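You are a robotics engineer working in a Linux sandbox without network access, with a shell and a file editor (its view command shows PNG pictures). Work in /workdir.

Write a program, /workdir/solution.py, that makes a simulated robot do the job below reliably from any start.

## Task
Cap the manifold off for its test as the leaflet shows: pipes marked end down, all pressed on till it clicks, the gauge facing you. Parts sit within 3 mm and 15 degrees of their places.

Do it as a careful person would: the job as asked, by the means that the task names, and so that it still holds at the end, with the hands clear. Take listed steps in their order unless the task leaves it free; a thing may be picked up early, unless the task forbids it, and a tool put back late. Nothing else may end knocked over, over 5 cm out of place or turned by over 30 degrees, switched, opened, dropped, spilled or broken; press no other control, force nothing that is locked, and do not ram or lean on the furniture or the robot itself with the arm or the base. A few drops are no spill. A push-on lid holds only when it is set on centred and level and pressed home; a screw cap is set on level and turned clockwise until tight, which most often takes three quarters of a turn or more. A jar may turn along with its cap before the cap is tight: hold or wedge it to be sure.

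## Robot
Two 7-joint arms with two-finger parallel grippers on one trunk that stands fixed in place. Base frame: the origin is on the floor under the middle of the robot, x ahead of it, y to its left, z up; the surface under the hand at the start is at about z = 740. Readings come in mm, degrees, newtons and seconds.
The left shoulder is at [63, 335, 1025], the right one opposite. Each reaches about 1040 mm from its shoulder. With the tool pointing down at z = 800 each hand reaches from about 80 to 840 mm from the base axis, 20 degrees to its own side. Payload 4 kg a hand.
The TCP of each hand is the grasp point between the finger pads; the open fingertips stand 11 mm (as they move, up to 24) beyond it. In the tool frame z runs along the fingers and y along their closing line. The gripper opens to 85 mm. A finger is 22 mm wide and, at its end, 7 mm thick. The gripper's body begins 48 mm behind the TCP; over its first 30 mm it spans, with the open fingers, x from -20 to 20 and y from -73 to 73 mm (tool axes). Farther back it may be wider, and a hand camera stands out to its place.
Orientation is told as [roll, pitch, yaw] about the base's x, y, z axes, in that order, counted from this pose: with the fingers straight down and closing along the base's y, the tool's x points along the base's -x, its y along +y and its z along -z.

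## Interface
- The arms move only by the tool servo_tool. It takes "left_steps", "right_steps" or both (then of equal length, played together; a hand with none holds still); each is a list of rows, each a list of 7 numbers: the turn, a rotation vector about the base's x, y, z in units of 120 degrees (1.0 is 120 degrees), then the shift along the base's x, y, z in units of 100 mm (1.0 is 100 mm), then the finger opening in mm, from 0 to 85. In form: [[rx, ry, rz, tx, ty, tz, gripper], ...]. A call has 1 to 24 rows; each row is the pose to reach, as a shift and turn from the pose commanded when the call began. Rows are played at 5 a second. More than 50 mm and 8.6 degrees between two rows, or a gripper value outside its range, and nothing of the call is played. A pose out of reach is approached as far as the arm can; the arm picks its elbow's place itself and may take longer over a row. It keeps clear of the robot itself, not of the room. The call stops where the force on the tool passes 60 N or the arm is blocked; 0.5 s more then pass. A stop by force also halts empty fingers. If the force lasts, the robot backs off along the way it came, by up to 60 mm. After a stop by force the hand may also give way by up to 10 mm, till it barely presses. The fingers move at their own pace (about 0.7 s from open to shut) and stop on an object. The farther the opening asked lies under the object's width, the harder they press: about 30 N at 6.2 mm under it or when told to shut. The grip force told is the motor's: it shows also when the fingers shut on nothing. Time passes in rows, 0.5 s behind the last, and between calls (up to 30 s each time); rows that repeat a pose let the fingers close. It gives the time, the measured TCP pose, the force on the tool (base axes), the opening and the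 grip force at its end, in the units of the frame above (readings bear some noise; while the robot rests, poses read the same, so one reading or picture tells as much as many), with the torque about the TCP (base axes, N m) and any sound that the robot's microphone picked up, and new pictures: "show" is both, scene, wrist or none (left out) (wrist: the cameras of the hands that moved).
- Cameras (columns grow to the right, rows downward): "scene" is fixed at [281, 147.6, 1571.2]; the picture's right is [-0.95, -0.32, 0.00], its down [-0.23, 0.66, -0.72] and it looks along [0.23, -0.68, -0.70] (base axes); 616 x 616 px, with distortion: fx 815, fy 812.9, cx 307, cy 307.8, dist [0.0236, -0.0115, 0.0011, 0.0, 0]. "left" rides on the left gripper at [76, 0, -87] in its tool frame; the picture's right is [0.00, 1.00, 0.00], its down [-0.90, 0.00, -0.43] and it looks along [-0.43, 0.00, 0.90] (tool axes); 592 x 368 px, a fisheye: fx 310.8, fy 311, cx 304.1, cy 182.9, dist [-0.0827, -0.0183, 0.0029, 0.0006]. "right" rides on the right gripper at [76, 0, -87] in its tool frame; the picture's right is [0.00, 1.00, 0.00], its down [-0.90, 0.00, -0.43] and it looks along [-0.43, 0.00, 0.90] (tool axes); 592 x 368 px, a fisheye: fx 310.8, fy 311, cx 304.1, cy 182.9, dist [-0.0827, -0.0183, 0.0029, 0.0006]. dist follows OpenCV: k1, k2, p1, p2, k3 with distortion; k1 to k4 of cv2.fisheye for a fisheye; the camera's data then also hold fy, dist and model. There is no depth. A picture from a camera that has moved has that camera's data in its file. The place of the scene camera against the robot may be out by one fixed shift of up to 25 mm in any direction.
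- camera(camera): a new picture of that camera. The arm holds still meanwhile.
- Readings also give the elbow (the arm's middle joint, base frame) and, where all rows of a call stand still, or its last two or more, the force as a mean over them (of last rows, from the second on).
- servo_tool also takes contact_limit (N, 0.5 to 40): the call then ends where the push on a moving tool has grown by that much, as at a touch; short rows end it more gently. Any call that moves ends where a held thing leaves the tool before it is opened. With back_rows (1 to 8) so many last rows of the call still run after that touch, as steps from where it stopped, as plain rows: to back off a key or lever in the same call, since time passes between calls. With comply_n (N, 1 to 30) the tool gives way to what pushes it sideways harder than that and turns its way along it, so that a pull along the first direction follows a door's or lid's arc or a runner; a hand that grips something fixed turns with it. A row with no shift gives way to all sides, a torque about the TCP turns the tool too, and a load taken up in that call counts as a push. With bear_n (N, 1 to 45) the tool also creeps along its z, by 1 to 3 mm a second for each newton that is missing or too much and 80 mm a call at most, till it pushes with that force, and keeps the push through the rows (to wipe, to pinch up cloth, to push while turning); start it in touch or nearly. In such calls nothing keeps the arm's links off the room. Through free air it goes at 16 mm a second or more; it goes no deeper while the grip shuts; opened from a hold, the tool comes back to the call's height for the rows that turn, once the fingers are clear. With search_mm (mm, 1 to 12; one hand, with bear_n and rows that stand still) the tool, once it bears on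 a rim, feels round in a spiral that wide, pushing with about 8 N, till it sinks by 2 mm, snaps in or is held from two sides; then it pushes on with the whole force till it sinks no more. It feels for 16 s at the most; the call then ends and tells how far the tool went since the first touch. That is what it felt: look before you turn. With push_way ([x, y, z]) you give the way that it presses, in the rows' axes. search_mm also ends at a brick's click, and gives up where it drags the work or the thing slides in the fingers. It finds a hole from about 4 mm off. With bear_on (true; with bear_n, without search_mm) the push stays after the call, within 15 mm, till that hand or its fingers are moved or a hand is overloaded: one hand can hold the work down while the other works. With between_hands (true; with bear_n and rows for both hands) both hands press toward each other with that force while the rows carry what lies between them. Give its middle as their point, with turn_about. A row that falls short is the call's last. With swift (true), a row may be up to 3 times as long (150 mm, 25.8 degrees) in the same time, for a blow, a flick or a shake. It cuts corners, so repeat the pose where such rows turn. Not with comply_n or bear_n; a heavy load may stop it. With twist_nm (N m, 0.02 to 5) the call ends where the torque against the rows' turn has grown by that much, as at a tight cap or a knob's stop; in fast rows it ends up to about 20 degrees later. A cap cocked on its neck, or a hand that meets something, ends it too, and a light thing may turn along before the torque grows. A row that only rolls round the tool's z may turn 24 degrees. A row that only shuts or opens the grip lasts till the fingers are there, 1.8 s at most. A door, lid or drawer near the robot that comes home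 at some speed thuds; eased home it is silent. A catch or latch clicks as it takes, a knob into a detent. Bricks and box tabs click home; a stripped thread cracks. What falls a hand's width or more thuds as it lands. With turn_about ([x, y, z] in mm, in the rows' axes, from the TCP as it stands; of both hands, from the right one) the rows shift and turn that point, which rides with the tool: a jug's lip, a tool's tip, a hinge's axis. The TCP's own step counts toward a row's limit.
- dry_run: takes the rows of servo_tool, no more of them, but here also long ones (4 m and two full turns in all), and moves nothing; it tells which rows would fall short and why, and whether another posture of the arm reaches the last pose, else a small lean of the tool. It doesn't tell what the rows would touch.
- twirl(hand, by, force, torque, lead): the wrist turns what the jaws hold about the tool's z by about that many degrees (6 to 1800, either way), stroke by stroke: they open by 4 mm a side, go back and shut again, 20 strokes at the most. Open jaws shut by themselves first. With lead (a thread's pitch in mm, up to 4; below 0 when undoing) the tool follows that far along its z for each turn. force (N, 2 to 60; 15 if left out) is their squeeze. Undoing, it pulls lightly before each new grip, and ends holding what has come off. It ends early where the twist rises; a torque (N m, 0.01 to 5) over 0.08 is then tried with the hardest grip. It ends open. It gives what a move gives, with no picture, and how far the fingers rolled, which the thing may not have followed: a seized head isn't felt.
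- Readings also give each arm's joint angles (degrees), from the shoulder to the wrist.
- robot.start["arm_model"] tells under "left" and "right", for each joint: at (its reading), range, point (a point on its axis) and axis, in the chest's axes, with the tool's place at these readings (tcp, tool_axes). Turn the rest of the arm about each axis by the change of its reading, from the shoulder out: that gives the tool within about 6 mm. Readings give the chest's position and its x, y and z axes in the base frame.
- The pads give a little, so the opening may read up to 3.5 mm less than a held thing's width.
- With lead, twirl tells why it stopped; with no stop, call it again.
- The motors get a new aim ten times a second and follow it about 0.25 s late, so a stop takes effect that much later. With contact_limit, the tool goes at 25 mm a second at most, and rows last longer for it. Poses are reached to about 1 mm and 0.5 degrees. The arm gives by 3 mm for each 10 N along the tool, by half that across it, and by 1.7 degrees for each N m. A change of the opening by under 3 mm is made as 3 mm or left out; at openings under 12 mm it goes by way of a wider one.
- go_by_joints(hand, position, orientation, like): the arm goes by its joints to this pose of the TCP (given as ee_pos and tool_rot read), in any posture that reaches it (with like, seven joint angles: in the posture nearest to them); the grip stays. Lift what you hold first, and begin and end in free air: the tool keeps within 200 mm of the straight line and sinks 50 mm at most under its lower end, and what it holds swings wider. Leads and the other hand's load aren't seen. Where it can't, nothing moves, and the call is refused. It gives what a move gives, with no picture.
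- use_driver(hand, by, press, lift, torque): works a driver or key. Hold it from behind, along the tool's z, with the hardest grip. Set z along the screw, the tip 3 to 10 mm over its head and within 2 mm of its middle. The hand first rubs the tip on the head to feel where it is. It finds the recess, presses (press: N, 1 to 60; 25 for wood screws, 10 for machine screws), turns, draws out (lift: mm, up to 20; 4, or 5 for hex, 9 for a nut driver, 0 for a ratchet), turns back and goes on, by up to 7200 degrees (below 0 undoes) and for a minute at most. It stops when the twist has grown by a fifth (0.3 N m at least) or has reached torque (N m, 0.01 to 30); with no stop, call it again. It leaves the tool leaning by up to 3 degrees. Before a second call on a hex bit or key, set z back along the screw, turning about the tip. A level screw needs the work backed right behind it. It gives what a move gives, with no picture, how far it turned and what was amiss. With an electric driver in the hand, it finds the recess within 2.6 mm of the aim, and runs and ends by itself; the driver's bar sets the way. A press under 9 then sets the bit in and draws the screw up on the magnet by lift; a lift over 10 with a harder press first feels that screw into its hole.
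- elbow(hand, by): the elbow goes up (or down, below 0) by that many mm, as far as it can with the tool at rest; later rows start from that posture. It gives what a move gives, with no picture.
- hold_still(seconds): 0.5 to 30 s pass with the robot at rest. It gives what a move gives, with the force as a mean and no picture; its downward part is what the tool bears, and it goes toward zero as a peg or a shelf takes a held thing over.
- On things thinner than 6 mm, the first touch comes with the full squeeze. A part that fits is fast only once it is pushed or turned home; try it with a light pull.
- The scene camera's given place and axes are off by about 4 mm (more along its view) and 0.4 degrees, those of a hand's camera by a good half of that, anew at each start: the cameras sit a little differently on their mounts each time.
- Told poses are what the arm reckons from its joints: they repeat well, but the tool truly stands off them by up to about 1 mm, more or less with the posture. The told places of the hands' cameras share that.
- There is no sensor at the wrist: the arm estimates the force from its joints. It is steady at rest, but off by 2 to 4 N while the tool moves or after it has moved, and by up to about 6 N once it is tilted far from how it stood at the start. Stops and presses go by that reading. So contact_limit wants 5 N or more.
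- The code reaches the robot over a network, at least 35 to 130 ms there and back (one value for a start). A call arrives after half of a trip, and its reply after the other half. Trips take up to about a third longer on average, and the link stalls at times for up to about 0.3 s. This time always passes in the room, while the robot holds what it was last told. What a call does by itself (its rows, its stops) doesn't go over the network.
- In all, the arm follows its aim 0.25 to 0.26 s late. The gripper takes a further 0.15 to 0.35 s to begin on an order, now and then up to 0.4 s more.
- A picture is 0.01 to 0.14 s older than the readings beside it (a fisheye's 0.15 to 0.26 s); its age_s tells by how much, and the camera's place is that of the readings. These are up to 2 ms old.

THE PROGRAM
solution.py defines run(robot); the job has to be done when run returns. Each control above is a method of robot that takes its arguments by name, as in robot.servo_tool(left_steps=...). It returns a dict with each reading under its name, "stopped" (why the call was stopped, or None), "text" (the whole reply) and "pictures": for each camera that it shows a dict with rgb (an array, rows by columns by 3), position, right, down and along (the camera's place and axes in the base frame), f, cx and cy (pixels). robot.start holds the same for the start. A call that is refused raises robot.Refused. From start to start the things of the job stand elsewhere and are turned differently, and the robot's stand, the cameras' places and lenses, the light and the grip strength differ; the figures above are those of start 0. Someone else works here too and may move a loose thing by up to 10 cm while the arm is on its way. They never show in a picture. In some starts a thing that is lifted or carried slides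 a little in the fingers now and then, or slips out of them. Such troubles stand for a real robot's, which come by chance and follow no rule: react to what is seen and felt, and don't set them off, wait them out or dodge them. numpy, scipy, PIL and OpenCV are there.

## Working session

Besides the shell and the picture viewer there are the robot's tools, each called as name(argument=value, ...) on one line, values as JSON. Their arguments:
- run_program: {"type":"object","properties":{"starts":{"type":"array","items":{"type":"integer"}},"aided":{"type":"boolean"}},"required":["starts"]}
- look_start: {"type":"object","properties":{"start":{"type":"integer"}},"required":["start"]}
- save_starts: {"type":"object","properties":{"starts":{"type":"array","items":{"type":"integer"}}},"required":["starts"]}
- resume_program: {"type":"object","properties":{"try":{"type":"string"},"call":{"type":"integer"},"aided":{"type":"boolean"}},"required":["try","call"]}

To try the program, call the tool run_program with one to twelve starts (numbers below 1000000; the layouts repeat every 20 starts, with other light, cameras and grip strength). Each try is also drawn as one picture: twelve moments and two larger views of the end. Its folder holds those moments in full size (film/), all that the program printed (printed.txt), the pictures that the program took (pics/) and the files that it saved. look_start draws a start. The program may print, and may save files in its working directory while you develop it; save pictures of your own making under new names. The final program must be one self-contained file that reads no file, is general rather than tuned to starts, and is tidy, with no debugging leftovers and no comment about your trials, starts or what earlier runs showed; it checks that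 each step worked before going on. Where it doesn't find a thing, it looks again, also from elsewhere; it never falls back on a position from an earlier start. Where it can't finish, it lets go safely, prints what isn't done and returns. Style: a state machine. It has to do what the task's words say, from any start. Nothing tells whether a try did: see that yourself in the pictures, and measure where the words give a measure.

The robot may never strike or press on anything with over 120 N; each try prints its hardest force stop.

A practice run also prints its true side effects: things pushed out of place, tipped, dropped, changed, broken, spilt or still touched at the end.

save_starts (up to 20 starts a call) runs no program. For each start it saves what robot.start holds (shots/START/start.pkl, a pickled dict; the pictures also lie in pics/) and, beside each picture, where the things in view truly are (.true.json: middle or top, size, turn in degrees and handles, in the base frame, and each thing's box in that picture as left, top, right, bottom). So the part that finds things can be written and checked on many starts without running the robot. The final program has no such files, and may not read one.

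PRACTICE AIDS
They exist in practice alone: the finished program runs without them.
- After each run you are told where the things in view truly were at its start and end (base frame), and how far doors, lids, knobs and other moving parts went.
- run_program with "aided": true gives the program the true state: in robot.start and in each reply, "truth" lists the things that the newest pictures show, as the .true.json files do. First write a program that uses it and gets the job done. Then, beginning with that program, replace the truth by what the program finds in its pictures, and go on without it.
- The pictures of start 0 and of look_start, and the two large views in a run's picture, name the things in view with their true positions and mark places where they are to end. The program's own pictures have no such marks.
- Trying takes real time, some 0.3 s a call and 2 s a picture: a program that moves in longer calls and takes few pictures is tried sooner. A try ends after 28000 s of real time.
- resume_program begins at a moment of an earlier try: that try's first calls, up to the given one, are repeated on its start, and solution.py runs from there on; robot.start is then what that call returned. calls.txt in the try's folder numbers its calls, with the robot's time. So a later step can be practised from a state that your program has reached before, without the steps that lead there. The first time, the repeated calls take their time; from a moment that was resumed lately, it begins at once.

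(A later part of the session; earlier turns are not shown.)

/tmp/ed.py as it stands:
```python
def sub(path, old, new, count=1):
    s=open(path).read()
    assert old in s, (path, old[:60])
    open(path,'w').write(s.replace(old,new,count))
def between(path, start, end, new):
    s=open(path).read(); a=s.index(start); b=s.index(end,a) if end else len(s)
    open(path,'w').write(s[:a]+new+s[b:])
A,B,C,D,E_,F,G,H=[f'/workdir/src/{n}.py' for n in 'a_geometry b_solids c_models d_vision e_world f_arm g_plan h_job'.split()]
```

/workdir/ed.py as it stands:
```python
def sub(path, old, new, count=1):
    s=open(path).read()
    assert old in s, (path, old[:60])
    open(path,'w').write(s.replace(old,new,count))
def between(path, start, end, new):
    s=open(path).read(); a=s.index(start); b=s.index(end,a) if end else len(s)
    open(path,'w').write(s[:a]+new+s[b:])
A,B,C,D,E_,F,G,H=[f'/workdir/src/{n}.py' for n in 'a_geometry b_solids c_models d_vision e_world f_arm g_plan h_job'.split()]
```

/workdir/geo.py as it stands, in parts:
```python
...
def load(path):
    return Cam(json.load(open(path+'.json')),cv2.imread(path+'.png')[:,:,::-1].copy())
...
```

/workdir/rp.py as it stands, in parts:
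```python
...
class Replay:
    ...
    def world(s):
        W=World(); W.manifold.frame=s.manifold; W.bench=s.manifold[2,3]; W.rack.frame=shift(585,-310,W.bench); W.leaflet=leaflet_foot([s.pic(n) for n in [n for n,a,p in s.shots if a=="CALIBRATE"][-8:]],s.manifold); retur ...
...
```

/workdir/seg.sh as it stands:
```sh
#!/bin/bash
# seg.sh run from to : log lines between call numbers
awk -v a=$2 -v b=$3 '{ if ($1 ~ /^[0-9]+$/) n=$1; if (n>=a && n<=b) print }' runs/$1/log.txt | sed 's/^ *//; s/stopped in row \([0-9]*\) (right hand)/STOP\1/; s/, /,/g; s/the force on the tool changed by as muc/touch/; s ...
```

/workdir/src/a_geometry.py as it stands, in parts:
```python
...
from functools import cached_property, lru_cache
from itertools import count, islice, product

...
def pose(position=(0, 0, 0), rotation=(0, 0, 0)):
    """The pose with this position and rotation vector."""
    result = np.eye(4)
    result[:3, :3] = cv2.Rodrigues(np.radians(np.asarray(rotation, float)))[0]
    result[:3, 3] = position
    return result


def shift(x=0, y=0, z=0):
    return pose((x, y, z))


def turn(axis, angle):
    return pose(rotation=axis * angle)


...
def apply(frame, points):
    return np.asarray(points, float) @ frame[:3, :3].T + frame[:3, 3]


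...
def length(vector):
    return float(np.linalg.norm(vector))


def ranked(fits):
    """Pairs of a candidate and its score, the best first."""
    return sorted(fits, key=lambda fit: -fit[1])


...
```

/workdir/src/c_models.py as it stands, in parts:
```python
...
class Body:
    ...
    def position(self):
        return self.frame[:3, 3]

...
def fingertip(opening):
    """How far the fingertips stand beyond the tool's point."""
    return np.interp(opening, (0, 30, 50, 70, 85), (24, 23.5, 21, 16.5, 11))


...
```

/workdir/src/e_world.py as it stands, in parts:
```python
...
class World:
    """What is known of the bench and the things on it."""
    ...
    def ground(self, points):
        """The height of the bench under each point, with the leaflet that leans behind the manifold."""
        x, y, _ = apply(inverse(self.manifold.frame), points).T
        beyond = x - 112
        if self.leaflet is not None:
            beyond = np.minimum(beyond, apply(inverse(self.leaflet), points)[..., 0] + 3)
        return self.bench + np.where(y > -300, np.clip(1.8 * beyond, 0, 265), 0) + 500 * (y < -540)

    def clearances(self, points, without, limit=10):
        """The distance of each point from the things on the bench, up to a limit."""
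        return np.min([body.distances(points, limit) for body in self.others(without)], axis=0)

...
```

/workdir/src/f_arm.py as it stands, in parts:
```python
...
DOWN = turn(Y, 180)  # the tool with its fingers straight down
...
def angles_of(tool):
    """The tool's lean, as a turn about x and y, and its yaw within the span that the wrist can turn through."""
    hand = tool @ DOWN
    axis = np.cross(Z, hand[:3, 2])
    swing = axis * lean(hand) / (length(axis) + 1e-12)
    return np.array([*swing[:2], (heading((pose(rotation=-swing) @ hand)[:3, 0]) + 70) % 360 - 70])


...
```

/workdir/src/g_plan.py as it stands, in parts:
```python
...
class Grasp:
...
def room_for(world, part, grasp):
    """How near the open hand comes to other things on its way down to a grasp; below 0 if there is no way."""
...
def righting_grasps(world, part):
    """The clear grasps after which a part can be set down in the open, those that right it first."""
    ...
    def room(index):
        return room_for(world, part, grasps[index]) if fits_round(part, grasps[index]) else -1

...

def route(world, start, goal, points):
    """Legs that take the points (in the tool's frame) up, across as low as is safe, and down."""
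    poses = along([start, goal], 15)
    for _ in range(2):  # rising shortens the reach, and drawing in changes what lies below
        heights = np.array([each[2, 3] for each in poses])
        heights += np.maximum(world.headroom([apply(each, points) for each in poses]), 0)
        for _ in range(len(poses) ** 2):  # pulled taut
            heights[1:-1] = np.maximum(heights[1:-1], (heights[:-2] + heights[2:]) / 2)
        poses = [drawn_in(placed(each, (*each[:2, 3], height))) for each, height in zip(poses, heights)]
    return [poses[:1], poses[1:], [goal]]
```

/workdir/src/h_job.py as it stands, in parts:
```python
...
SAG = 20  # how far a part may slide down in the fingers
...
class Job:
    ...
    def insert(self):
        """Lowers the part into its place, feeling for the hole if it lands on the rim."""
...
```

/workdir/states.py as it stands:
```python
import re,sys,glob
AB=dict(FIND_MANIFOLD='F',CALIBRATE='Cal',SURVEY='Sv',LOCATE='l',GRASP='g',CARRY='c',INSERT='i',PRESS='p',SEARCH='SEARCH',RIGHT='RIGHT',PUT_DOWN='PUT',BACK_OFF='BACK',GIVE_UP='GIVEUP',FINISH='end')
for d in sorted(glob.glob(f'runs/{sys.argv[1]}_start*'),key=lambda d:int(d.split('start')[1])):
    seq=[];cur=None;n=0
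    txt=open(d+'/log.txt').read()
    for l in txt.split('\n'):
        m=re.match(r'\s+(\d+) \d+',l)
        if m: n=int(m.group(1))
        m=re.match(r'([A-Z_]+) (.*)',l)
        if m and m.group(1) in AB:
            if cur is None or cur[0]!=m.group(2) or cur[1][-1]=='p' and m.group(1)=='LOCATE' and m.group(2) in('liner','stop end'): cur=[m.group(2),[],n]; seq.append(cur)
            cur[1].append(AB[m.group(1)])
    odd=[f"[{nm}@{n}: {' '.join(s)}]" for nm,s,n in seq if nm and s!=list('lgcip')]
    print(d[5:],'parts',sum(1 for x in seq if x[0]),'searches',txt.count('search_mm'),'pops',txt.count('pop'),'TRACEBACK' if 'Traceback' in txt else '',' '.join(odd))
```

run_program(starts=[48,49,50,51,52,53,54,55,56,57,58,59])

```text
start 48: the program ran to its end; ended at 591 s after 322 calls; force stops 0; side effects: none; picture: runs/022_start48/film.png
truly, at the start (base frame, mm): white pipe liner middle [507.0, -334.0, 757.0], turned 90.0 degrees; white pipe liner middle [559.0, -334.0, 757.0], turned 90.0 degrees; white pipe liner middle [611.0, -334.0, 757.0], turned 90.0 degrees; white pipe liner middle [663.0, -334.0, 757.0], turned 90.0 degrees; red valve handle middle [413.0, -622.0, 750.0], turned -126.0 degrees; red pipe tail middle [559.0, -286.0, 789.0], turned 90.0 degrees; push-fit stop end middle [496.0, -407.0, 754.0], turned 94.0 degrees; yellow valve handle middle [493.0, -621.0, 750.0], turned -92.0 degrees; yellow pipe tail middle [663.0, -286.0, 789.0], turned 90.0 degrees; push-fit stop end middle [429.0, -517.0, 754.0], turned 82.0 degrees; green valve handle middle [578.0, -831.0, 750.0], turned -93.0 degrees; green pipe tail middle [507.0, -286.0, 789.0], turned 90.0 degrees; push-fit stop end middle [512.0, -461.0, 754.0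], turned 68.0 degrees; blue valve handle middle [510.0, -682.0, 750.0], turned -85.0 degrees; blue pipe tail middle [611.0, -286.0, 789.0], turned 90.0 degrees; push-fit stop end middle [451.0, -560.0, 754.0], turned 91.0 degrees
truly, at the end (base frame, mm): white pipe liner middle [633.0, -543.0, 871.0], turned 92.0 degrees; white pipe liner middle [633.0, -653.0, 871.0], turned 87.0 degrees; white pipe liner middle [633.0, -598.0, 871.0], turned 90.0 degrees; red valve handle middle [583.0, -488.0, 812.0], turned -90.0 degrees; red pipe tail middle [633.0, -488.0, 839.0], turned 90.0 degrees; push-fit stop end middle [633.0, -488.0, 874.0], turned 92.0 degrees; yellow valve handle middle [583.0, -543.0, 812.0], turned -90.0 degrees; yellow pipe tail middle [633.0, -543.0, 839.0], turned 90.0 degrees; push-fit stop end middle [633.0, -543.0, 874.0], turned 84.0 degrees; green valve handle middle [583.0, -598.0, 812.0], turned 90.0 degrees; green pipe tail middle [633.0, -598.0, 839.0], turned 90.0 degrees; push-fit stop end middle [633.0, -653.0, 874.0], turned 66.0 degrees; blue valve handle middle [583.0, -653.0, 812.0], turned -90.0 degrees; blue pipe tail middle [633.0, -653.0, 839.0], turned 90.0 degrees; push-fit stop end middle [633.0, -598.0, 874.0], turned 90.0 degrees; pressure gauge middle [583.0, -432.0, 838.0], turned -90.0 degrees
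The manifold is capped off.

start 49: the program ran to its end; ended at 560 s after 297 calls; force stops 0; side effects: none; picture: runs/022_start49/film.png
truly, at the start (base frame, mm): white pipe liner middle [507.0, -334.0, 757.0], turned 90.0 degrees; white pipe liner middle [559.0, -334.0, 757.0], turned 90.0 degrees; white pipe liner middle [611.0, -334.0, 757.0], turned 90.0 degrees; white pipe liner middle [663.0, -334.0, 757.0], turned 90.0 degrees; red valve handle middle [464.0, -713.0, 750.0], turned -129.0 degrees; red pipe tail middle [559.0, -286.0, 789.0], turned 90.0 degrees; push-fit stop end middle [514.0, -394.0, 754.0], turned 108.0 degrees; yellow valve handle middle [505.0, -617.0, 750.0], turned -111.0 degrees; yellow pipe tail middle [663.0, -286.0, 789.0], turned 90.0 degrees; push-fit stop end middle [468.0, -424.0, 754.0], turned 90.0 degrees; green valve handle middle [424.0, -649.0, 750.0], turned -118.0 degrees; green pipe tail middle [507.0, -286.0, 789.0], turned 90.0 degrees; push-fit stop end middle [472.0, -497.0, 754.0], turned 83.0 degrees; blue valve handle middle [497.0, -662.0, 750.0], turned -84.0 degrees; blue pipe tail middle [611.0, -286.0, 789.0], turned 90.0 degrees; push-fit stop end middle [477.0, -549.0, 754.0], turned 116.0 degrees
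truly, at the end (base frame, mm): white pipe liner middle [633.0, -543.0, 871.0], turned 91.0 degrees; white pipe liner middle [633.0, -653.0, 871.0], turned 91.0 degrees; red valve handle middle [583.0, -488.0, 812.0], turned -90.0 degrees; red pipe tail middle [633.0, -488.0, 839.0], turned 89.0 degrees; push-fit stop end middle [633.0, -543.0, 874.0], turned 109.0 degrees; yellow valve handle middle [583.0, -543.0, 812.0], turned -89.0 degrees; yellow pipe tail middle [633.0, -543.0, 839.0], turned 90.0 degrees; push-fit stop end middle [633.0, -488.0, 873.0], turned 90.0 degrees; green valve handle middle [583.0, -598.0, 812.0], turned -90.0 degrees; green pipe tail middle [633.0, -598.0, 839.0], turned 90.0 degrees; push-fit stop end middle [633.0, -598.0, 874.0], turned 85.0 degrees; blue valve handle middle [583.0, -653.0, 812.0], turned -90.0 degrees; blue pipe tail middle [633.0, -653.0, 839.0], turned 90.0 degrees; push-fit stop end middle [633.0, -653.0, 874.0], turned 117.0 degrees; pressure gauge middle [583.0, -432.0, 838.0], turned -90.0 degrees; manifold leaflet middle [807.0, -497.0, 873.0], turned -97.0 degrees
The manifold is capped off.

start 50: the program ran to its end; ended at 569 s after 319 calls; force stops 0; side effects: none; picture: runs/022_start50/film.png
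truly, at the start (base frame, mm): white pipe liner middle [507.0, -334.0, 757.0], turned 90.0 degrees; white pipe liner middle [559.0, -334.0, 757.0], turned 90.0 degrees; white pipe liner middle [611.0, -334.0, 757.0], turned 90.0 degrees; white pipe liner middle [663.0, -334.0, 757.0], turned 70.0 degrees; red valve handle middle [429.0, -688.0, 750.0], turned -92.0 degrees; red pipe tail middle [559.0, -286.0, 789.0], turned 90.0 degrees; push-fit stop end middle [434.0, -421.0, 754.0], turned 91.0 degrees; yellow valve handle middle [489.0, -607.0, 750.0], turned -91.0 degrees; yellow pipe tail middle [663.0, -286.0, 789.0], turned 90.0 degrees; push-fit stop end middle [509.0, -431.0, 754.0], turned 84.0 degrees; green valve handle middle [496.0, -695.0, 750.0], turned -97.0 degrees; green pipe tail middle [507.0, -286.0, 789.0], turned 90.0 degrees; push-fit stop end middle [439.0, -484.0, 754.0], turned 84.0 degrees; blue valve handle middle [488.0, -646.0, 750.0], turned -105.0 degrees; blue pipe tail middle [611.0, -286.0, 789.0], turned 90.0 degrees; push-fit stop end middle [493.0, -563.0, 754.0], turned 104.0 degrees
truly, at the end (base frame, mm): white pipe liner middle [633.0, -543.0, 871.0], turned 87.0 degrees; white pipe liner middle [634.0, -653.0, 871.0], turned 91.0 degrees; red valve handle middle [583.0, -488.0, 812.0], turned -90.0 degrees; red pipe tail middle [633.0, -488.0, 839.0], turned 90.0 degrees; push-fit stop end middle [633.0, -488.0, 873.0], turned 87.0 degrees; yellow valve handle middle [583.0, -543.0, 812.0], turned -90.0 degrees; yellow pipe tail middle [633.0, -543.0, 839.0], turned 90.0 degrees; push-fit stop end middle [633.0, -598.0, 873.0], turned 90.0 degrees; green valve handle middle [583.0, -598.0, 812.0], turned -90.0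 degrees; green pipe tail middle [633.0, -598.0, 839.0], turned 90.0 degrees; push-fit stop end middle [633.0, -543.0, 873.0], turned 89.0 degrees; blue valve handle middle [583.0, -653.0, 812.0], turned -90.0 degrees; blue pipe tail middle [633.0, -653.0, 839.0], turned 90.0 degrees; push-fit stop end middle [633.0, -653.0, 873.0], turned 104.0 degrees; pressure gauge middle [583.0, -432.0, 838.0], turned -90.0 degrees; manifold leaflet middle [812.0, -628.0, 873.0], turned -85.0 degrees
The manifold is capped off.

start 51: the program ran to its end; ended at 571 s after 310 calls; force stops 0; side effects: none; picture: runs/022_start51/film.png
truly, at the start (base frame, mm): white pipe liner middle [507.0, -334.0, 757.0], turned 90.0 degrees; white pipe liner middle [559.0, -334.0, 757.0], turned 90.0 degrees; white pipe liner middle [611.0, -334.0, 757.0], turned 90.0 degrees; white pipe liner middle [663.0, -334.0, 757.0], turned 90.0 degrees; red valve handle middle [361.0, -597.0, 750.0], turned -131.0 degrees; red pipe tail middle [559.0, -286.0, 789.0], turned 90.0 degrees; push-fit stop end middle [442.0, -398.0, 754.0], turned 69.0 degrees; yellow valve handle middle [512.0, -562.0, 750.0], turned -99.0 degrees; yellow pipe tail middle [663.0, -286.0, 789.0], turned 90.0 degrees; push-fit stop end middle [435.0, -553.0, 754.0], turned 99.0 degrees; green valve handle middle [501.0, -755.0, 750.0], turned -113.0 degrees; green pipe tail middle [507.0, -286.0, 789.0], turned 90.0 degrees; push-fit stop end middle [515.0, -437.0, 754.0], turned 83.0 degrees; blue valve handle middle [463.0, -684.0, 750.0], turned -100.0 degrees; blue pipe tail middle [611.0, -286.0, 789.0], turned 90.0 degrees; push-fit stop end middle [460.0, -503.0, 754.0], turned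 108.0 degrees
truly, at the end (base frame, mm): white pipe liner middle [633.0, -543.0, 871.0], turned 92.0 degrees; white pipe liner middle [633.0, -653.0, 871.0], turned 88.0 degrees; red valve handle middle [583.0, -488.0, 812.0], turned -90.0 degrees; red pipe tail middle [633.0, -488.0, 839.0], turned 90.0 degrees; push-fit stop end middle [633.0, -488.0, 874.0], turned 67.0 degrees; yellow valve handle middle [583.0, -543.0, 812.0], turned -90.0 degrees; yellow pipe tail middle [633.0, -543.0, 839.0], turned 90.0 degrees; push-fit stop end middle [633.0, -543.0, 874.0], turned 99.0 degrees; green valve handle middle [583.0, -598.0, 812.0], turned -90.0 degrees; green pipe tail middle [633.0, -598.0, 839.0], turned 90.0 degrees; push-fit stop end middle [633.0, -653.0, 873.0], turned 85.0 degrees; blue valve handle middle [583.0, -653.0, 812.0], turned -90.0 degrees; blue pipe tail middle [633.0, -653.0, 839.0], turned 90.0 degrees; push-fit stop end middle [633.0, -598.0, 874.0], turned 109.0 degrees; pressure gauge middle [583.0, -432.0, 838.0], turned -90.0 degrees; brown abrasive block middle [495.0, 55.0, 755.0], turned -90.0 degrees
The manifold is capped off.

start 52: the program ran to its end; ended at 634 s after 348 calls; force stops 0; side effects: none; picture: runs/022_start52/film.png
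truly, at the start (base frame, mm): white pipe liner middle [507.0, -334.0, 757.0], turned 90.0 degrees; white pipe liner middle [559.0, -334.0, 757.0], turned 93.0 degrees; white pipe liner middle [611.0, -334.0, 757.0], turned 90.0 degrees; white pipe liner middle [663.0, -334.0, 757.0], turned 90.0 degrees; red valve handle middle [407.0, -647.0, 750.0], turned -109.0 degrees; red pipe tail middle [559.0, -286.0, 789.0], turned 90.0 degrees; push-fit stop end middle [429.0, -502.0, 754.0], turned 59.0 degrees; yellow valve handle middle [453.0, -603.0, 750.0], turned -94.0 degrees; yellow pipe tail middle [663.0, -286.0, 789.0], turned 90.0 degrees; push-fit stop end middle [515.0, -400.0, 754.0], turned 100.0 degrees; green valve handle middle [475.0, -803.0, 750.0], turned -65.0 degrees; green pipe tail middle [507.0, -286.0, 789.0], turned 90.0 degrees; push-fit stop end middle [505.0, -471.0, 754.0], turned 110.0 degrees; blue valve handle middle [425.0, -562.0, 750.0], turned -78.0 degrees; blue pipe tail middle [611.0, -286.0, 789.0], turned 90.0 degrees; push-fit stop end middle [507.0, -546.0, 754.0], turned 65.0 degrees
truly, at the end (base frame, mm): white pipe liner middle [633.0, -543.0, 871.0], turned 88.0 degrees; white pipe liner middle [633.0, -653.0, 871.0], turned 92.0 degrees; red valve handle middle [583.0, -488.0, 812.0], turned -90.0 degrees; red pipe tail middle [633.0, -488.0, 839.0], turned 90.0 degrees; push-fit stop end middle [633.0, -543.0, 873.0], turned 59.0 degrees; yellow valve handle middle [583.0, -543.0, 812.0], turned -90.0 degrees; yellow pipe tail middle [633.0, -543.0, 839.0], turned 90.0 degrees; push-fit stop end middle [633.0, -488.0, 873.0], turned 98.0 degrees; green valve handle middle [583.0, -598.0, 812.0], turned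 -90.0 degrees; green pipe tail middle [633.0, -598.0, 839.0], turned 90.0 degrees; push-fit stop end middle [633.0, -598.0, 874.0], turned 111.0 degrees; blue valve handle middle [583.0, -653.0, 812.0], turned -90.0 degrees; blue pipe tail middle [633.0, -653.0, 839.0], turned 91.0 degrees; push-fit stop end middle [633.0, -653.0, 873.0], turned 64.0 degrees; pressure gauge middle [583.0, -432.0, 838.0], turned -89.0 degrees; brown abrasive block middle [495.0, 55.0, 755.0], turned -90.0 degrees
The manifold is capped off.

start 53: the program ran to its end; ended at 591 s after 317 calls; force stops 0; side effects: none; picture: runs/022_start53/film.png
truly, at the start (base frame, mm): white pipe liner middle [507.0, -334.0, 757.0], turned 90.0 degrees; white pipe liner middle [559.0, -335.0, 757.0], turned 78.0 degrees; white pipe liner middle [611.0, -334.0, 757.0], turned 90.0 degrees; white pipe liner middle [663.0, -334.0, 757.0], turned 90.0 degrees; red valve handle middle [426.0, -695.0, 750.0], turned -96.0 degrees; red pipe tail middle [559.0, -286.0, 789.0], turned 90.0 degrees; push-fit stop end middle [463.0, -369.0, 754.0], turned 115.0 degrees; yellow valve handle middle [504.0, -612.0, 750.0], turned -133.0 degrees; yellow pipe tail middle [663.0, -286.0, 789.0], turned 90.0 degrees; push-fit stop end middle [422.0, -532.0, 754.0], turned 68.0 degrees; green valve handle middle [410.0, -658.0, 750.0], turned -82.0 degrees; green pipe tail middle [507.0, -286.0, 789.0], turned 90.0 degrees; push-fit stop end middle [490.0, -480.0, 754.0], turned 115.0 degrees; blue valve handle middle [406.0, -578.0, 750.0], turned -99.0 degrees; blue pipe tail middle [611.0, -286.0, 789.0], turned 90.0 degrees; push-fit stop end middle [474.0, -559.0, 754.0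], turned 104.0 degrees
truly, at the end (base frame, mm): white pipe liner middle [633.0, -543.0, 871.0], turned 90.0 degrees; white pipe liner middle [633.0, -653.0, 871.0], turned 78.0 degrees; white pipe liner middle [633.0, -598.0, 871.0], turned 89.0 degrees; red valve handle middle [583.0, -488.0, 812.0], turned -90.0 degrees; red pipe tail middle [633.0, -488.0, 839.0], turned 90.0 degrees; push-fit stop end middle [633.0, -488.0, 873.0], turned 116.0 degrees; yellow valve handle middle [583.0, -543.0, 812.0], turned -90.0 degrees; yellow pipe tail middle [633.0, -543.0, 839.0], turned 90.0 degrees; push-fit stop end middle [633.0, -543.0, 873.0], turned 66.0 degrees; green valve handle middle [583.0, -598.0, 812.0], turned -90.0 degrees; green pipe tail middle [633.0, -598.0, 839.0], turned 90.0 degrees; push-fit stop end middle [633.0, -598.0, 873.0], turned 117.0 degrees; blue valve handle middle [583.0, -653.0, 812.0], turned -90.0 degrees; blue pipe tail middle [633.0, -653.0, 839.0], turned 90.0 degrees; push-fit stop end middle [633.0, -653.0, 873.0], turned 91.0 degrees; pressure gauge middle [583.0, -432.0, 838.0], turned -90.0 degrees
carry: The part has left the fingers. 
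The manifold is capped off.

start 54: the program ran to its end; ended at 549 s after 303 calls; force stops 0; side effects: none; picture: runs/022_start54/film.png
truly, at the start (base frame, mm): white pipe liner middle [507.0, -334.0, 757.0], turned 90.0 degrees; white pipe liner middle [559.0, -334.0, 757.0], turned 90.0 degrees; white pipe liner middle [611.0, -334.0, 757.0], turned 90.0 degrees; white pipe liner middle [663.0, -334.0, 757.0], turned 90.0 degrees; red valve handle middle [428.0, -704.0, 750.0], turned -135.0 degrees; red pipe tail middle [559.0, -286.0, 789.0], turned 90.0 degrees; push-fit stop end middle [399.0, -502.0, 754.0], turned 75.0 degrees; yellow valve handle middle [427.0, -575.0, 750.0], turned -75.0 degrees; yellow pipe tail middle [663.0, -286.0, 789.0], turned 90.0 degrees; push-fit stop end middle [466.0, -435.0, 754.0], turned 101.0 degrees; green valve handle middle [432.0, -761.0, 750.0], turned -78.0 degrees; green pipe tail middle [507.0, -286.0, 789.0], turned 90.0 degrees; push-fit stop end middle [496.0, -510.0, 754.0], turned 66.0 degrees; blue valve handle middle [502.0, -655.0, 750.0], turned -85.0 degrees; blue pipe tail middle [611.0, -286.0, 789.0], turned 90.0 degrees; push-fit stop end middle [508.0, -564.0, 754.0], turned 110.0 degrees
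truly, at the end (base frame, mm): white pipe liner middle [633.0, -543.0, 871.0], turned 90.0 degrees; white pipe liner middle [633.0, -653.0, 871.0], turned 90.0 degrees; red valve handle middle [583.0, -488.0, 812.0], turned -90.0 degrees; red pipe tail middle [633.0, -488.0, 839.0], turned 90.0 degrees; push-fit stop end middle [633.0, -488.0, 874.0], turned 74.0 degrees; yellow valve handle middle [583.0, -543.0, 812.0], turned -90.0 degrees; yellow pipe tail middle [633.0, -543.0, 839.0], turned 90.0 degrees; push-fit stop end middle [633.0, -543.0, 874.0], turned 100.0 degrees; green valve handle middle [583.0, -598.0, 812.0], turned -90.0 degrees; green pipe tail middle [633.0, -598.0, 839.0], turned 90.0 degrees; push-fit stop end middle [633.0, -598.0, 874.0], turned 64.0 degrees; blue valve handle middle [583.0, -653.0, 812.0], turned -90.0 degrees; blue pipe tail middle [633.0, -653.0, 839.0], turned 90.0 degrees; push-fit stop end middle [633.0, -653.0, 873.0], turned 112.0 degrees; pressure gauge middle [583.0, -432.0, 838.0], turned -89.0 degrees; brown abrasive block middle [495.0, 55.0, 755.0], turned -90.0 degrees
The manifold is capped off.

start 55: the program ran to its end; ended at 629 s after 345 calls; force stops 0; side effects: none; picture: runs/022_start55/film.png
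truly, at the start (base frame, mm): white pipe liner middle [507.0, -334.0, 757.0], turned 90.0 degrees; white pipe liner middle [559.0, -334.0, 757.0], turned 90.0 degrees; white pipe liner middle [611.0, -334.0, 757.0], turned 90.0 degrees; white pipe liner middle [663.0, -334.0, 757.0], turned 90.0 degrees; red valve handle middle [419.0, -622.0, 750.0], turned -123.0 degrees; red pipe tail middle [559.0, -286.0, 789.0], turned 90.0 degrees; push-fit stop end middle [483.0, -400.0, 754.0], turned 100.0 degrees; yellow valve handle middle [488.0, -613.0, 750.0], turned -120.0 degrees; yellow pipe tail middle [663.0, -286.0, 789.0], turned 90.0 degrees; push-fit stop end middle [455.0, -448.0, 754.0], turned 75.0 degrees; green valve handle middle [520.0, -800.0, 750.0], turned -106.0 degrees; green pipe tail middle [507.0, -286.0, 789.0], turned 90.0 degrees; push-fit stop end middle [440.0, -538.0, 754.0], turned 75.0 degrees; blue valve handle middle [488.0, -687.0, 750.0], turned -70.0 degrees; blue pipe tail middle [611.0, -286.0, 789.0], turned 90.0 degrees; push-fit stop end middle [504.0, -500.0, 754.0], turned 105.0 degrees
truly, at the end (base frame, mm): white pipe liner middle [633.0, -543.0, 871.0], turned 90.0 degrees; white pipe liner middle [633.0, -653.0, 871.0], turned 86.0 degrees; white pipe liner middle [633.0, -598.0, 871.0], turned 90.0 degrees; white pipe liner middle [633.0, -488.0, 871.0], turned 90.0 degrees; red valve handle middle [583.0, -488.0, 812.0], turned -90.0 degrees; red pipe tail middle [633.0, -488.0, 839.0], turned 90.0 degrees; push-fit stop end middle [633.0, -488.0, 873.0], turned 99.0 degrees; yellow valve handle middle [583.0, -543.0, 812.0], turned -90.0 degrees; yellow pipe tail middle [633.0, -543.0, 839.0], turned 90.0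 degrees; push-fit stop end middle [633.0, -543.0, 873.0], turned 75.0 degrees; green valve handle middle [583.0, -598.0, 812.0], turned -90.0 degrees; green pipe tail middle [633.0, -598.0, 839.0], turned 90.0 degrees; push-fit stop end middle [633.0, -598.0, 873.0], turned 65.0 degrees; blue valve handle middle [583.0, -653.0, 812.0], turned -90.0 degrees; blue pipe tail middle [633.0, -653.0, 839.0], turned 91.0 degrees; push-fit stop end middle [633.0, -653.0, 873.0], turned 106.0 degrees
The manifold is capped off.

start 56: the program ran to its end; ended at 635 s after 340 calls; force stops 0; side effects: none; picture: runs/022_start56/film.png
truly, at the start (base frame, mm): white pipe liner middle [507.0, -334.0, 757.0], turned 90.0 degrees; white pipe liner middle [559.0, -334.0, 757.0], turned 90.0 degrees; white pipe liner middle [611.0, -334.0, 757.0], turned 90.0 degrees; white pipe liner middle [663.0, -334.0, 757.0], turned 90.0 degrees; red valve handle middle [441.0, -715.0, 750.0], turned -105.0 degrees; red pipe tail middle [559.0, -286.0, 789.0], turned 90.0 degrees; push-fit stop end middle [495.0, -384.0, 754.0], turned 82.0 degrees; yellow valve handle middle [480.0, -577.0, 750.0], turned -114.0 degrees; yellow pipe tail middle [663.0, -286.0, 789.0], turned 90.0 degrees; push-fit stop end middle [422.0, -556.0, 754.0], turned 85.0 degrees; green valve handle middle [564.0, -833.0, 750.0], turned -113.0 degrees; green pipe tail middle [507.0, -286.0, 789.0], turned 90.0 degrees; push-fit stop end middle [436.0, -493.0, 754.0], turned 61.0 degrees; blue valve handle middle [505.0, -731.0, 750.0], turned -61.0 degrees; blue pipe tail middle [611.0, -286.0, 789.0], turned 90.0 degrees; push-fit stop end middle [494.0, -528.0, 754.0], turned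 93.0 degrees
truly, at the end (base frame, mm): white pipe liner middle [633.0, -543.0, 871.0], turned 90.0 degrees; white pipe liner middle [633.0, -653.0, 871.0], turned 92.0 degrees; white pipe liner middle [633.0, -598.0, 871.0], turned 91.0 degrees; white pipe liner middle [633.0, -488.0, 871.0], turned 90.0 degrees; red valve handle middle [583.0, -488.0, 812.0], turned -90.0 degrees; red pipe tail middle [633.0, -488.0, 839.0], turned 91.0 degrees; push-fit stop end middle [634.0, -488.0, 874.0], turned 24.0 degrees; yellow valve handle middle [583.0, -543.0, 812.0], turned -90.0 degrees; yellow pipe tail middle [633.0, -543.0, 839.0], turned 90.0 degrees; push-fit stop end middle [634.0, -543.0, 874.0], turned 87.0 degrees; green valve handle middle [583.0, -598.0, 812.0], turned 90.0 degrees; green pipe tail middle [633.0, -598.0, 839.0], turned 90.0 degrees; push-fit stop end middle [633.0, -598.0, 874.0], turned 62.0 degrees; blue valve handle middle [583.0, -653.0, 812.0], turned -89.0 degrees; blue pipe tail middle [633.0, -653.0, 839.0], turned 90.0 degrees; push-fit stop end middle [633.0, -653.0, 874.0], turned 91.0 degrees
The manifold is capped off.

start 57: the program ran to its end; ended at 574 s after 323 calls; force stops 0; side effects: none; picture: runs/022_start57/film.png
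truly, at the start (base frame, mm): white pipe liner middle [507.0, -334.0, 757.0], turned 90.0 degrees; white pipe liner middle [559.0, -334.0, 757.0], turned 90.0 degrees; white pipe liner middle [611.0, -334.0, 757.0], turned 90.0 degrees; white pipe liner middle [663.0, -334.0, 757.0], turned 90.0 degrees; red valve handle middle [507.0, -725.0, 750.0], turned -106.0 degrees; red pipe tail middle [559.0, -286.0, 789.0], turned 90.0 degrees; push-fit stop end middle [447.0, -462.0, 754.0], turned 75.0 degrees; yellow valve handle middle [490.0, -603.0, 750.0], turned -102.0 degrees; yellow pipe tail middle [663.0, -286.0, 789.0], turned 90.0 degrees; push-fit stop end middle [497.0, -395.0, 754.0], turned 101.0 degrees; green valve handle middle [425.0, -744.0, 750.0], turned -53.0 degrees; green pipe tail middle [507.0, -286.0, 789.0], turned 90.0 degrees; push-fit stop end middle [494.0, -442.0, 754.0], turned 80.0 degrees; blue valve handle middle [457.0, -662.0, 750.0], turned -108.0 degrees; blue pipe tail middle [611.0, -286.0, 789.0], turned 90.0 degrees; push-fit stop end middle [474.0, -544.0, 754.0], turned 86.0 degrees
truly, at the end (base frame, mm): white pipe liner middle [633.0, -543.0, 871.0], turned 89.0 degrees; white pipe liner middle [634.0, -653.0, 871.0], turned 90.0 degrees; white pipe liner middle [633.0, -598.0, 871.0], turned 90.0 degrees; white pipe liner middle [633.0, -488.0, 871.0], turned 90.0 degrees; red valve handle middle [583.0, -488.0, 812.0], turned -90.0 degrees; red pipe tail middle [633.0, -488.0, 839.0], turned 90.0 degrees; push-fit stop end middle [634.0, -543.0, 874.0], turned 74.0 degrees; yellow valve handle middle [583.0, -543.0, 812.0], turned -90.0 degrees; yellow pipe tail middle [633.0, -543.0, 839.0], turned 90.0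 degrees; push-fit stop end middle [634.0, -488.0, 874.0], turned 100.0 degrees; green valve handle middle [583.0, -598.0, 812.0], turned -90.0 degrees; green pipe tail middle [633.0, -598.0, 839.0], turned 90.0 degrees; push-fit stop end middle [633.0, -597.0, 874.0], turned 80.0 degrees; blue valve handle middle [583.0, -653.0, 812.0], turned -90.0 degrees; blue pipe tail middle [633.0, -653.0, 839.0], turned 90.0 degrees; push-fit stop end middle [633.0, -653.0, 873.0], turned 87.0 degrees
The manifold is capped off.

start 58: the program ran to its end; ended at 631 s after 332 calls; force stops 0; side effects: none; picture: runs/022_start58/film.png
truly, at the start (base frame, mm): white pipe liner middle [507.0, -334.0, 757.0], turned 90.0 degrees; white pipe liner middle [559.0, -334.0, 757.0], turned 90.0 degrees; white pipe liner middle [611.0, -334.0, 757.0], turned 90.0 degrees; white pipe liner middle [663.0, -334.0, 757.0], turned 90.0 degrees; red valve handle middle [387.0, -606.0, 750.0], turned -98.0 degrees; red pipe tail middle [559.0, -286.0, 789.0], turned 90.0 degrees; push-fit stop end middle [461.0, -377.0, 754.0], turned 107.0 degrees; yellow valve handle middle [500.0, -605.0, 750.0], turned -110.0 degrees; yellow pipe tail middle [663.0, -286.0, 789.0], turned 90.0 degrees; push-fit stop end middle [500.0, -436.0, 754.0], turned 124.0 degrees; green valve handle middle [429.0, -657.0, 750.0], turned -88.0 degrees; green pipe tail middle [507.0, -286.0, 789.0], turned 90.0 degrees; push-fit stop end middle [443.0, -535.0, 754.0], turned 119.0 degrees; blue valve handle middle [499.0, -684.0, 750.0], turned -90.0 degrees; blue pipe tail middle [611.0, -286.0, 789.0], turned 90.0 degrees; push-fit stop end middle [495.0, -542.0, 754.0], turned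 87.0 degrees
truly, at the end (base frame, mm): white pipe liner middle [633.0, -653.0, 871.0], turned 90.0 degrees; white pipe liner middle [633.0, -598.0, 871.0], turned 90.0 degrees; white pipe liner middle [633.0, -488.0, 871.0], turned 90.0 degrees; red valve handle middle [583.0, -488.0, 812.0], turned -90.0 degrees; red pipe tail middle [633.0, -488.0, 839.0], turned 90.0 degrees; push-fit stop end middle [633.0, -488.0, 874.0], turned 99.0 degrees; yellow valve handle middle [583.0, -543.0, 812.0], turned -90.0 degrees; yellow pipe tail middle [633.0, -543.0, 839.0], turned 90.0 degrees; push-fit stop end middle [633.0, -598.0, 874.0], turned 123.0 degrees; green valve handle middle [583.0, -598.0, 812.0], turned -90.0 degrees; green pipe tail middle [633.0, -598.0, 839.0], turned 90.0 degrees; push-fit stop end middle [633.0, -543.0, 874.0], turned 118.0 degrees; blue valve handle middle [583.0, -653.0, 812.0], turned -90.0 degrees; blue pipe tail middle [633.0, -653.0, 839.0], turned 90.0 degrees; push-fit stop end middle [633.0, -653.0, 874.0], turned 90.0 degrees; pressure gauge middle [583.0, -432.0, 838.0], turned -90.0 degrees
The manifold is capped off.

start 59: the program ran to its end; ended at 738 s after 395 calls; force stops 0; side effects: none; picture: runs/022_start59/film.png
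truly, at the start (base frame, mm): white pipe liner middle [507.0, -334.0, 757.0], turned 90.0 degrees; white pipe liner middle [559.0, -334.0, 757.0], turned 90.0 degrees; white pipe liner middle [611.0, -334.0, 757.0], turned 90.0 degrees; white pipe liner middle [663.0, -334.0, 757.0], turned 90.0 degrees; red valve handle middle [485.0, -711.0, 750.0], turned -123.0 degrees; red pipe tail middle [559.0, -286.0, 789.0], turned 90.0 degrees; push-fit stop end middle [419.0, -424.0, 754.0], turned 82.0 degrees; yellow valve handle middle [473.0, -624.0, 750.0], turned -79.0 degrees; yellow pipe tail middle [663.0, -286.0, 789.0], turned 90.0 degrees; push-fit stop end middle [421.0, -537.0, 754.0], turned 77.0 degrees; green valve handle middle [480.0, -811.0, 750.0], turned -112.0 degrees; green pipe tail middle [507.0, -286.0, 789.0], turned 90.0 degrees; push-fit stop end middle [502.0, -480.0, 754.0], turned 117.0 degrees; blue valve handle middle [401.0, -588.0, 750.0], turned -105.0 degrees; blue pipe tail middle [611.0, -286.0, 789.0], turned 90.0 degrees; push-fit stop end middle [470.0, -539.0, 754.0], turned 115.0 degrees
truly, at the end (base frame, mm): white pipe liner middle [633.0, -653.0, 871.0], turned 92.0 degrees; white pipe liner middle [633.0, -598.0, 871.0], turned 90.0 degrees; white pipe liner middle [633.0, -488.0, 871.0], turned 93.0 degrees; red valve handle middle [583.0, -488.0, 812.0], turned -90.0 degrees; red pipe tail middle [633.0, -488.0, 839.0], turned 90.0 degrees; push-fit stop end middle [633.0, -488.0, 874.0], turned 84.0 degrees; yellow valve handle middle [583.0, -543.0, 812.0], turned -90.0 degrees; yellow pipe tail middle [633.0, -543.0, 839.0], turned 91.0 degrees; push-fit stop end middle [633.0, -543.0, 873.0], turned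 29.0 degrees; green valve handle middle [583.0, -598.0, 812.0], turned -90.0 degrees; green pipe tail middle [633.0, -598.0, 839.0], turned 89.0 degrees; push-fit stop end middle [633.0, -653.0, 873.0], turned 124.0 degrees; blue valve handle middle [583.0, -653.0, 812.0], turned -90.0 degrees; blue pipe tail middle [633.0, -653.0, 839.0], turned 90.0 degrees; push-fit stop end middle [633.0, -598.0, 873.0], turned 120.0 degrees; pressure gauge middle [583.0, -432.0, 838.0], turned -89.0 degrees
carry: The part has left the fingers. 
The manifold is capped off.
```

```bash
cd /workdir; cp -r src /tmp/src_022; python3 states.py 022; cat > endviews.py <<'E'
import sys,glob,cv2,numpy as np
tiles=[]
for a in sys.argv[1:]:
  for d in sorted(glob.glob(f'runs/{a}*')):
    im=cv2.imread(d+'/film.png')[620:900,700:1100].copy(); cv2.putText(im,d[5:],(5,15),0,.5,(255,255,255),1); tiles.append(im)
while len(tiles)%4: tiles.append(0*tiles[0])
cv2.imwrite('v/ends.png',np.vstack([np.hstack(tiles[i:i+4]) for i in range(0,len(tiles),4)]))
E
python3 endviews.py 021_start38 022_start55 022_start56 022_start57
```

```text
022_start48 parts 17 searches 0 pops 1  [green handle@44: l g RIGHT PUT l g c i p]
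022_start49 parts 17 searches 2 pops 2  
022_start50 parts 17 searches 3 pops 5  
022_start51 parts 17 searches 1 pops 2  
022_start52 parts 17 searches 2 pops 2  
022_start53 parts 17 searches 0 pops 1  [stop end@212: l g c BACK SEARCH l g c i p]
022_start54 parts 17 searches 0 pops 0  
022_start55 parts 17 searches 2 pops 2  [red handle@74: l g l l g c i p]
022_start56 parts 17 searches 1 pops 0  [green handle@44: l g RIGHT PUT l g c i p]
022_start57 parts 17 searches 1 pops 3  
022_start58 parts 17 searches 0 pops 1  [green handle@44: l g l SEARCH l l g c i p] [yellow pipe@143: l SEARCH l g c i p]
022_start59 parts 17 searches 2 pops 2  [stop end@274: l g c BACK SEARCH l l g RIGHT PUT l g RIGHT PUT l g c i p]
```

View /workdir/v/ends.png

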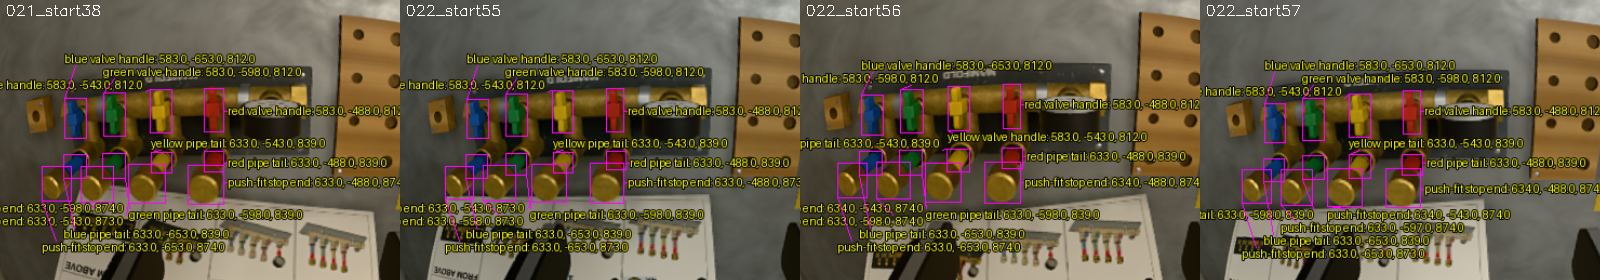

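```bash
cd /workdir; ./seg.sh 022_start58 143 156 170; ./seg.sh 022_start58 44 60 150
```

```text
143 4  [631.3,-598.4,928.6] [-0.1,-0.1,0.2] F [-1,-2,0] w 0 t 274.3  
done 6 6
LOCATE yellow pipe
145 14 show=wrist [714,-286,872.7] [-0.1,-0.2,0.2] F [-2,-3,1] w 30.9 t 278.8  
agree examine [1,1,0.76] [693.2,-245.1,783.7]
TRUTH []
SEARCH yellow pipe
at [662.4,-286,789.7] lean 0 hd -0 -> locate
LOCATE yellow pipe
147 6 show=wrist [714.1,-286,872.8] [-0.1,-0.2,0.2] F [-2,-3,2] w 85.3 t 281.6  
149 8 show=wrist [618.6,-285.8,873] [0,-0.1,0.1] F [-2,-2,1] w 85.3 t 284.1  
151 17 show=wrist [662,-328.8,873.1] [0.3,0.1,89.9] F [-2,-1,0] w 85.3 t 288.4  
153 17 show=wrist [705.2,-285.9,872.7] [-0.1,-0.1,-180] F [-3,-2,1] w 85.3 t 292.7  
agree examine [1,1,0.8] [673.5,-244.3,748.7]
agree examine [1,0.86,0.18] [662.1,-286.2,789.7]
TRUTH []
at [662.1,-286.2,789.7] lean 0 hd 0 -> grasp
cpu 3.3
GRASP yellow pipe
155 19  [670.7,-285.6,873.8] [0,-0.1,39] F [-3,-1,-1] w 31.6 t 301.6  
156 9 show=wrist [661.5,-286.5,867.9] [0.1,0,0.1] F [-2,-2,3] w 31.6 t 304  
agree grasp [1,0.9,0.02] [662.6,-286.4,789.7]
44 4  [582.1,-653.7,871.4] [0,0,0.1] F [-1,-2,0] w 0 t 84.7  
done 1 1
LOCATE green handle
46 8 show=wrist [478.9,-657.1,833.6] [0,0,0.1] F [-1,-1,1] w 29.9 t 87.6  
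agree examine [1,0.95,0] [427.8,-657.7,751.2]
at [427.8,-657.7,751.2] lean 0 hd 2.5 -> grasp
GRASP green handle
48 7 show=wrist [427.2,-657.3,795.9] [0.1,0.2,2.3] F [-1,-2,2] w 29.9 t 90.1  
agree grasp [1,0,0] [427.9,-657.7,751.2]
LOCATE green handle
50 7 show=wrist [479.7,-657.5,834.2] [0,0.1,0.1] F [-2,-2,1] w 29.9 t 92.4  
agree examine [0.04,0.86,0.02] [360.3,-643.3,751.2]
TRUTH []
SEARCH green handle
at [427.8,-657.7,751.2] lean 0 hd -0 -> locate
LOCATE green handle
52 6 show=wrist [479.7,-657.5,834.2] [0,0.1,0.2] F [-2,-2,0] w 85.3 t 95.2  
54 8 show=wrist [384.6,-657.5,834.1] [0,0.1,0.2] F [-2,-2,-0] w 85.3 t 97.7  
56 17 show=wrist [427.8,-700.5,834] [0.3,0.1,89.9] F [-2,-2,1] w 85.3 t 102  
58 17 show=wrist [471,-657.6,833.9] [0.3,0.1,179.9] F [-2,-2,2] w 85.3 t 106.2  
agree examine [0.63,0.85,0] [360.7,-649.7,749.4]
TRUTH []
at [360.7,-649.7,749.4] lean 4.9 hd 13.9 -> choose
cpu 4.6
LOCATE green handle
60 19  [424.5,-651.4,832.6] [-0.1,0.2,39.1] F [-2,-3,2] w 85.3 t 115.1  
```

```bash
cd /workdir; python3 - <<'E'
from ed import *
sub(G,'''def route(world''','''def shoves(world, part):
    """The clear ways for the closed fingertips to push a hemmed-in part to where it has more room.

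    Each is given as a grasp: the tool's pose behind the part, and the part's frame at the end.
    """
    corners, rated = apply(part.frame, part.corners), []
    leans = sorted(product((0, 15, -15, 30, -30), repeat=2), key=length)[:13]
    for angle in range(0, 360, 15):
        way, ends = turn(Z, angle)[:3, 0], []
        for far in range(10, 151, 10):
            moved = corners + far * way
            if world.clearances(moved, part).min() < -2.5 or (world.ground(moved) > world.bench + 15).any():
                break
            ends.append((far, world.clearances(moved, part, 30).mean() - far / 30))
        behind = part.position - way * (((part.position - corners) @ way).max() + 15)
        for rolls, yaw in product(leans if ends else [], range(angle, angle + 360, 90)):
            tool = pose(behind, (*rolls, 0)) @ turn(Z, yaw) @ DOWN @ shift(z=-fingertip(0))
            clear = [(0, 0), *ends]
            clear = list(takewhile(lambda end: room_for(world, part, Grasp(shift(*end[0] * way) @ tool, part.frame, 0, 0)) > 1.5, clear))
            rated += [(Grasp(tool, shift(*far * way) @ part.frame, 0, 0), room - length(rolls) / 10) for far, room in clear[2:]]
    return [shove for shove, _ in ranked(rated)]


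def route(world''')
sub(A,'count, islice, product','count, islice, product, takewhile')
E
cat > /tmp/sh1.py <<'E'
import sys; sys.path.insert(0,'/workdir'); sys.path.insert(0,'/tmp')
from rp import *
feet=pickle.load(open('/tmp/feet.pkl','rb'))
for run,n,l,bodies,i in pickle.load(open('/tmp/fails.pkl','rb')):
    W=World()
    for b,(_,_,f) in zip([W.manifold,W.rack,W.block,*W.parts],bodies): b.frame=f
    W.bench=W.manifold.position[2]; part=W.parts[i]; W.leaflet=feet[run]@shift(-1.5)
    if next(righting_grasps(W,part),None): continue
    t=time.time(); S=list(islice(shoves(W,part),40)); t=time.time()-t
    if not S: print(run,n,l,'no shove',round(t,1)); continue
    g=S[0]; d=(g.frame-part.frame)[:3,3]; part.frame=g.frame
    print(run,n,l,len(S),angles_of(g.tool).round(),d.round(),'then',any(righting_grasps(W,part)),round(t,1),flush=True)
E
python3 -W ignore /tmp/sh1.py
```

```text
019_start102 731 FAILED liner [605.0, -489.0, 796.0] no shove 2.6
019_start102 882 FAILED stop end [623.0, -571.0, 759.0] no shove 4.1
019_start106 621 FAILED liner [693.0, -629.0, 744.0] no shove 1.1
019_start106 728 FAILED liner [679.0, -511.0, 746.0] no shove 3.0
019_start106 766 FAILED liner [629.0, -366.0, 747.0] 40 [ 0. -0.  0.] [80.  0.  0.] then True 10.6
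019_start106 817 FAILED stop end [612.0, -564.0, 760.0] no shove 4.0
019_start112 356 FAILED red pipe [570.0, -362.0, 748.0] 4 [30. -0.  0.] [20.  0.  0.] then False 1.6
019_start112 391 FAILED liner [640.0, -628.0, 753.0] no shove 4.7
019_start112 469 FAILED liner [731.0, -417.0, 744.0] 40 [ 0. -0. 75.] [ 5. 19.  0.] then False 11.3
```

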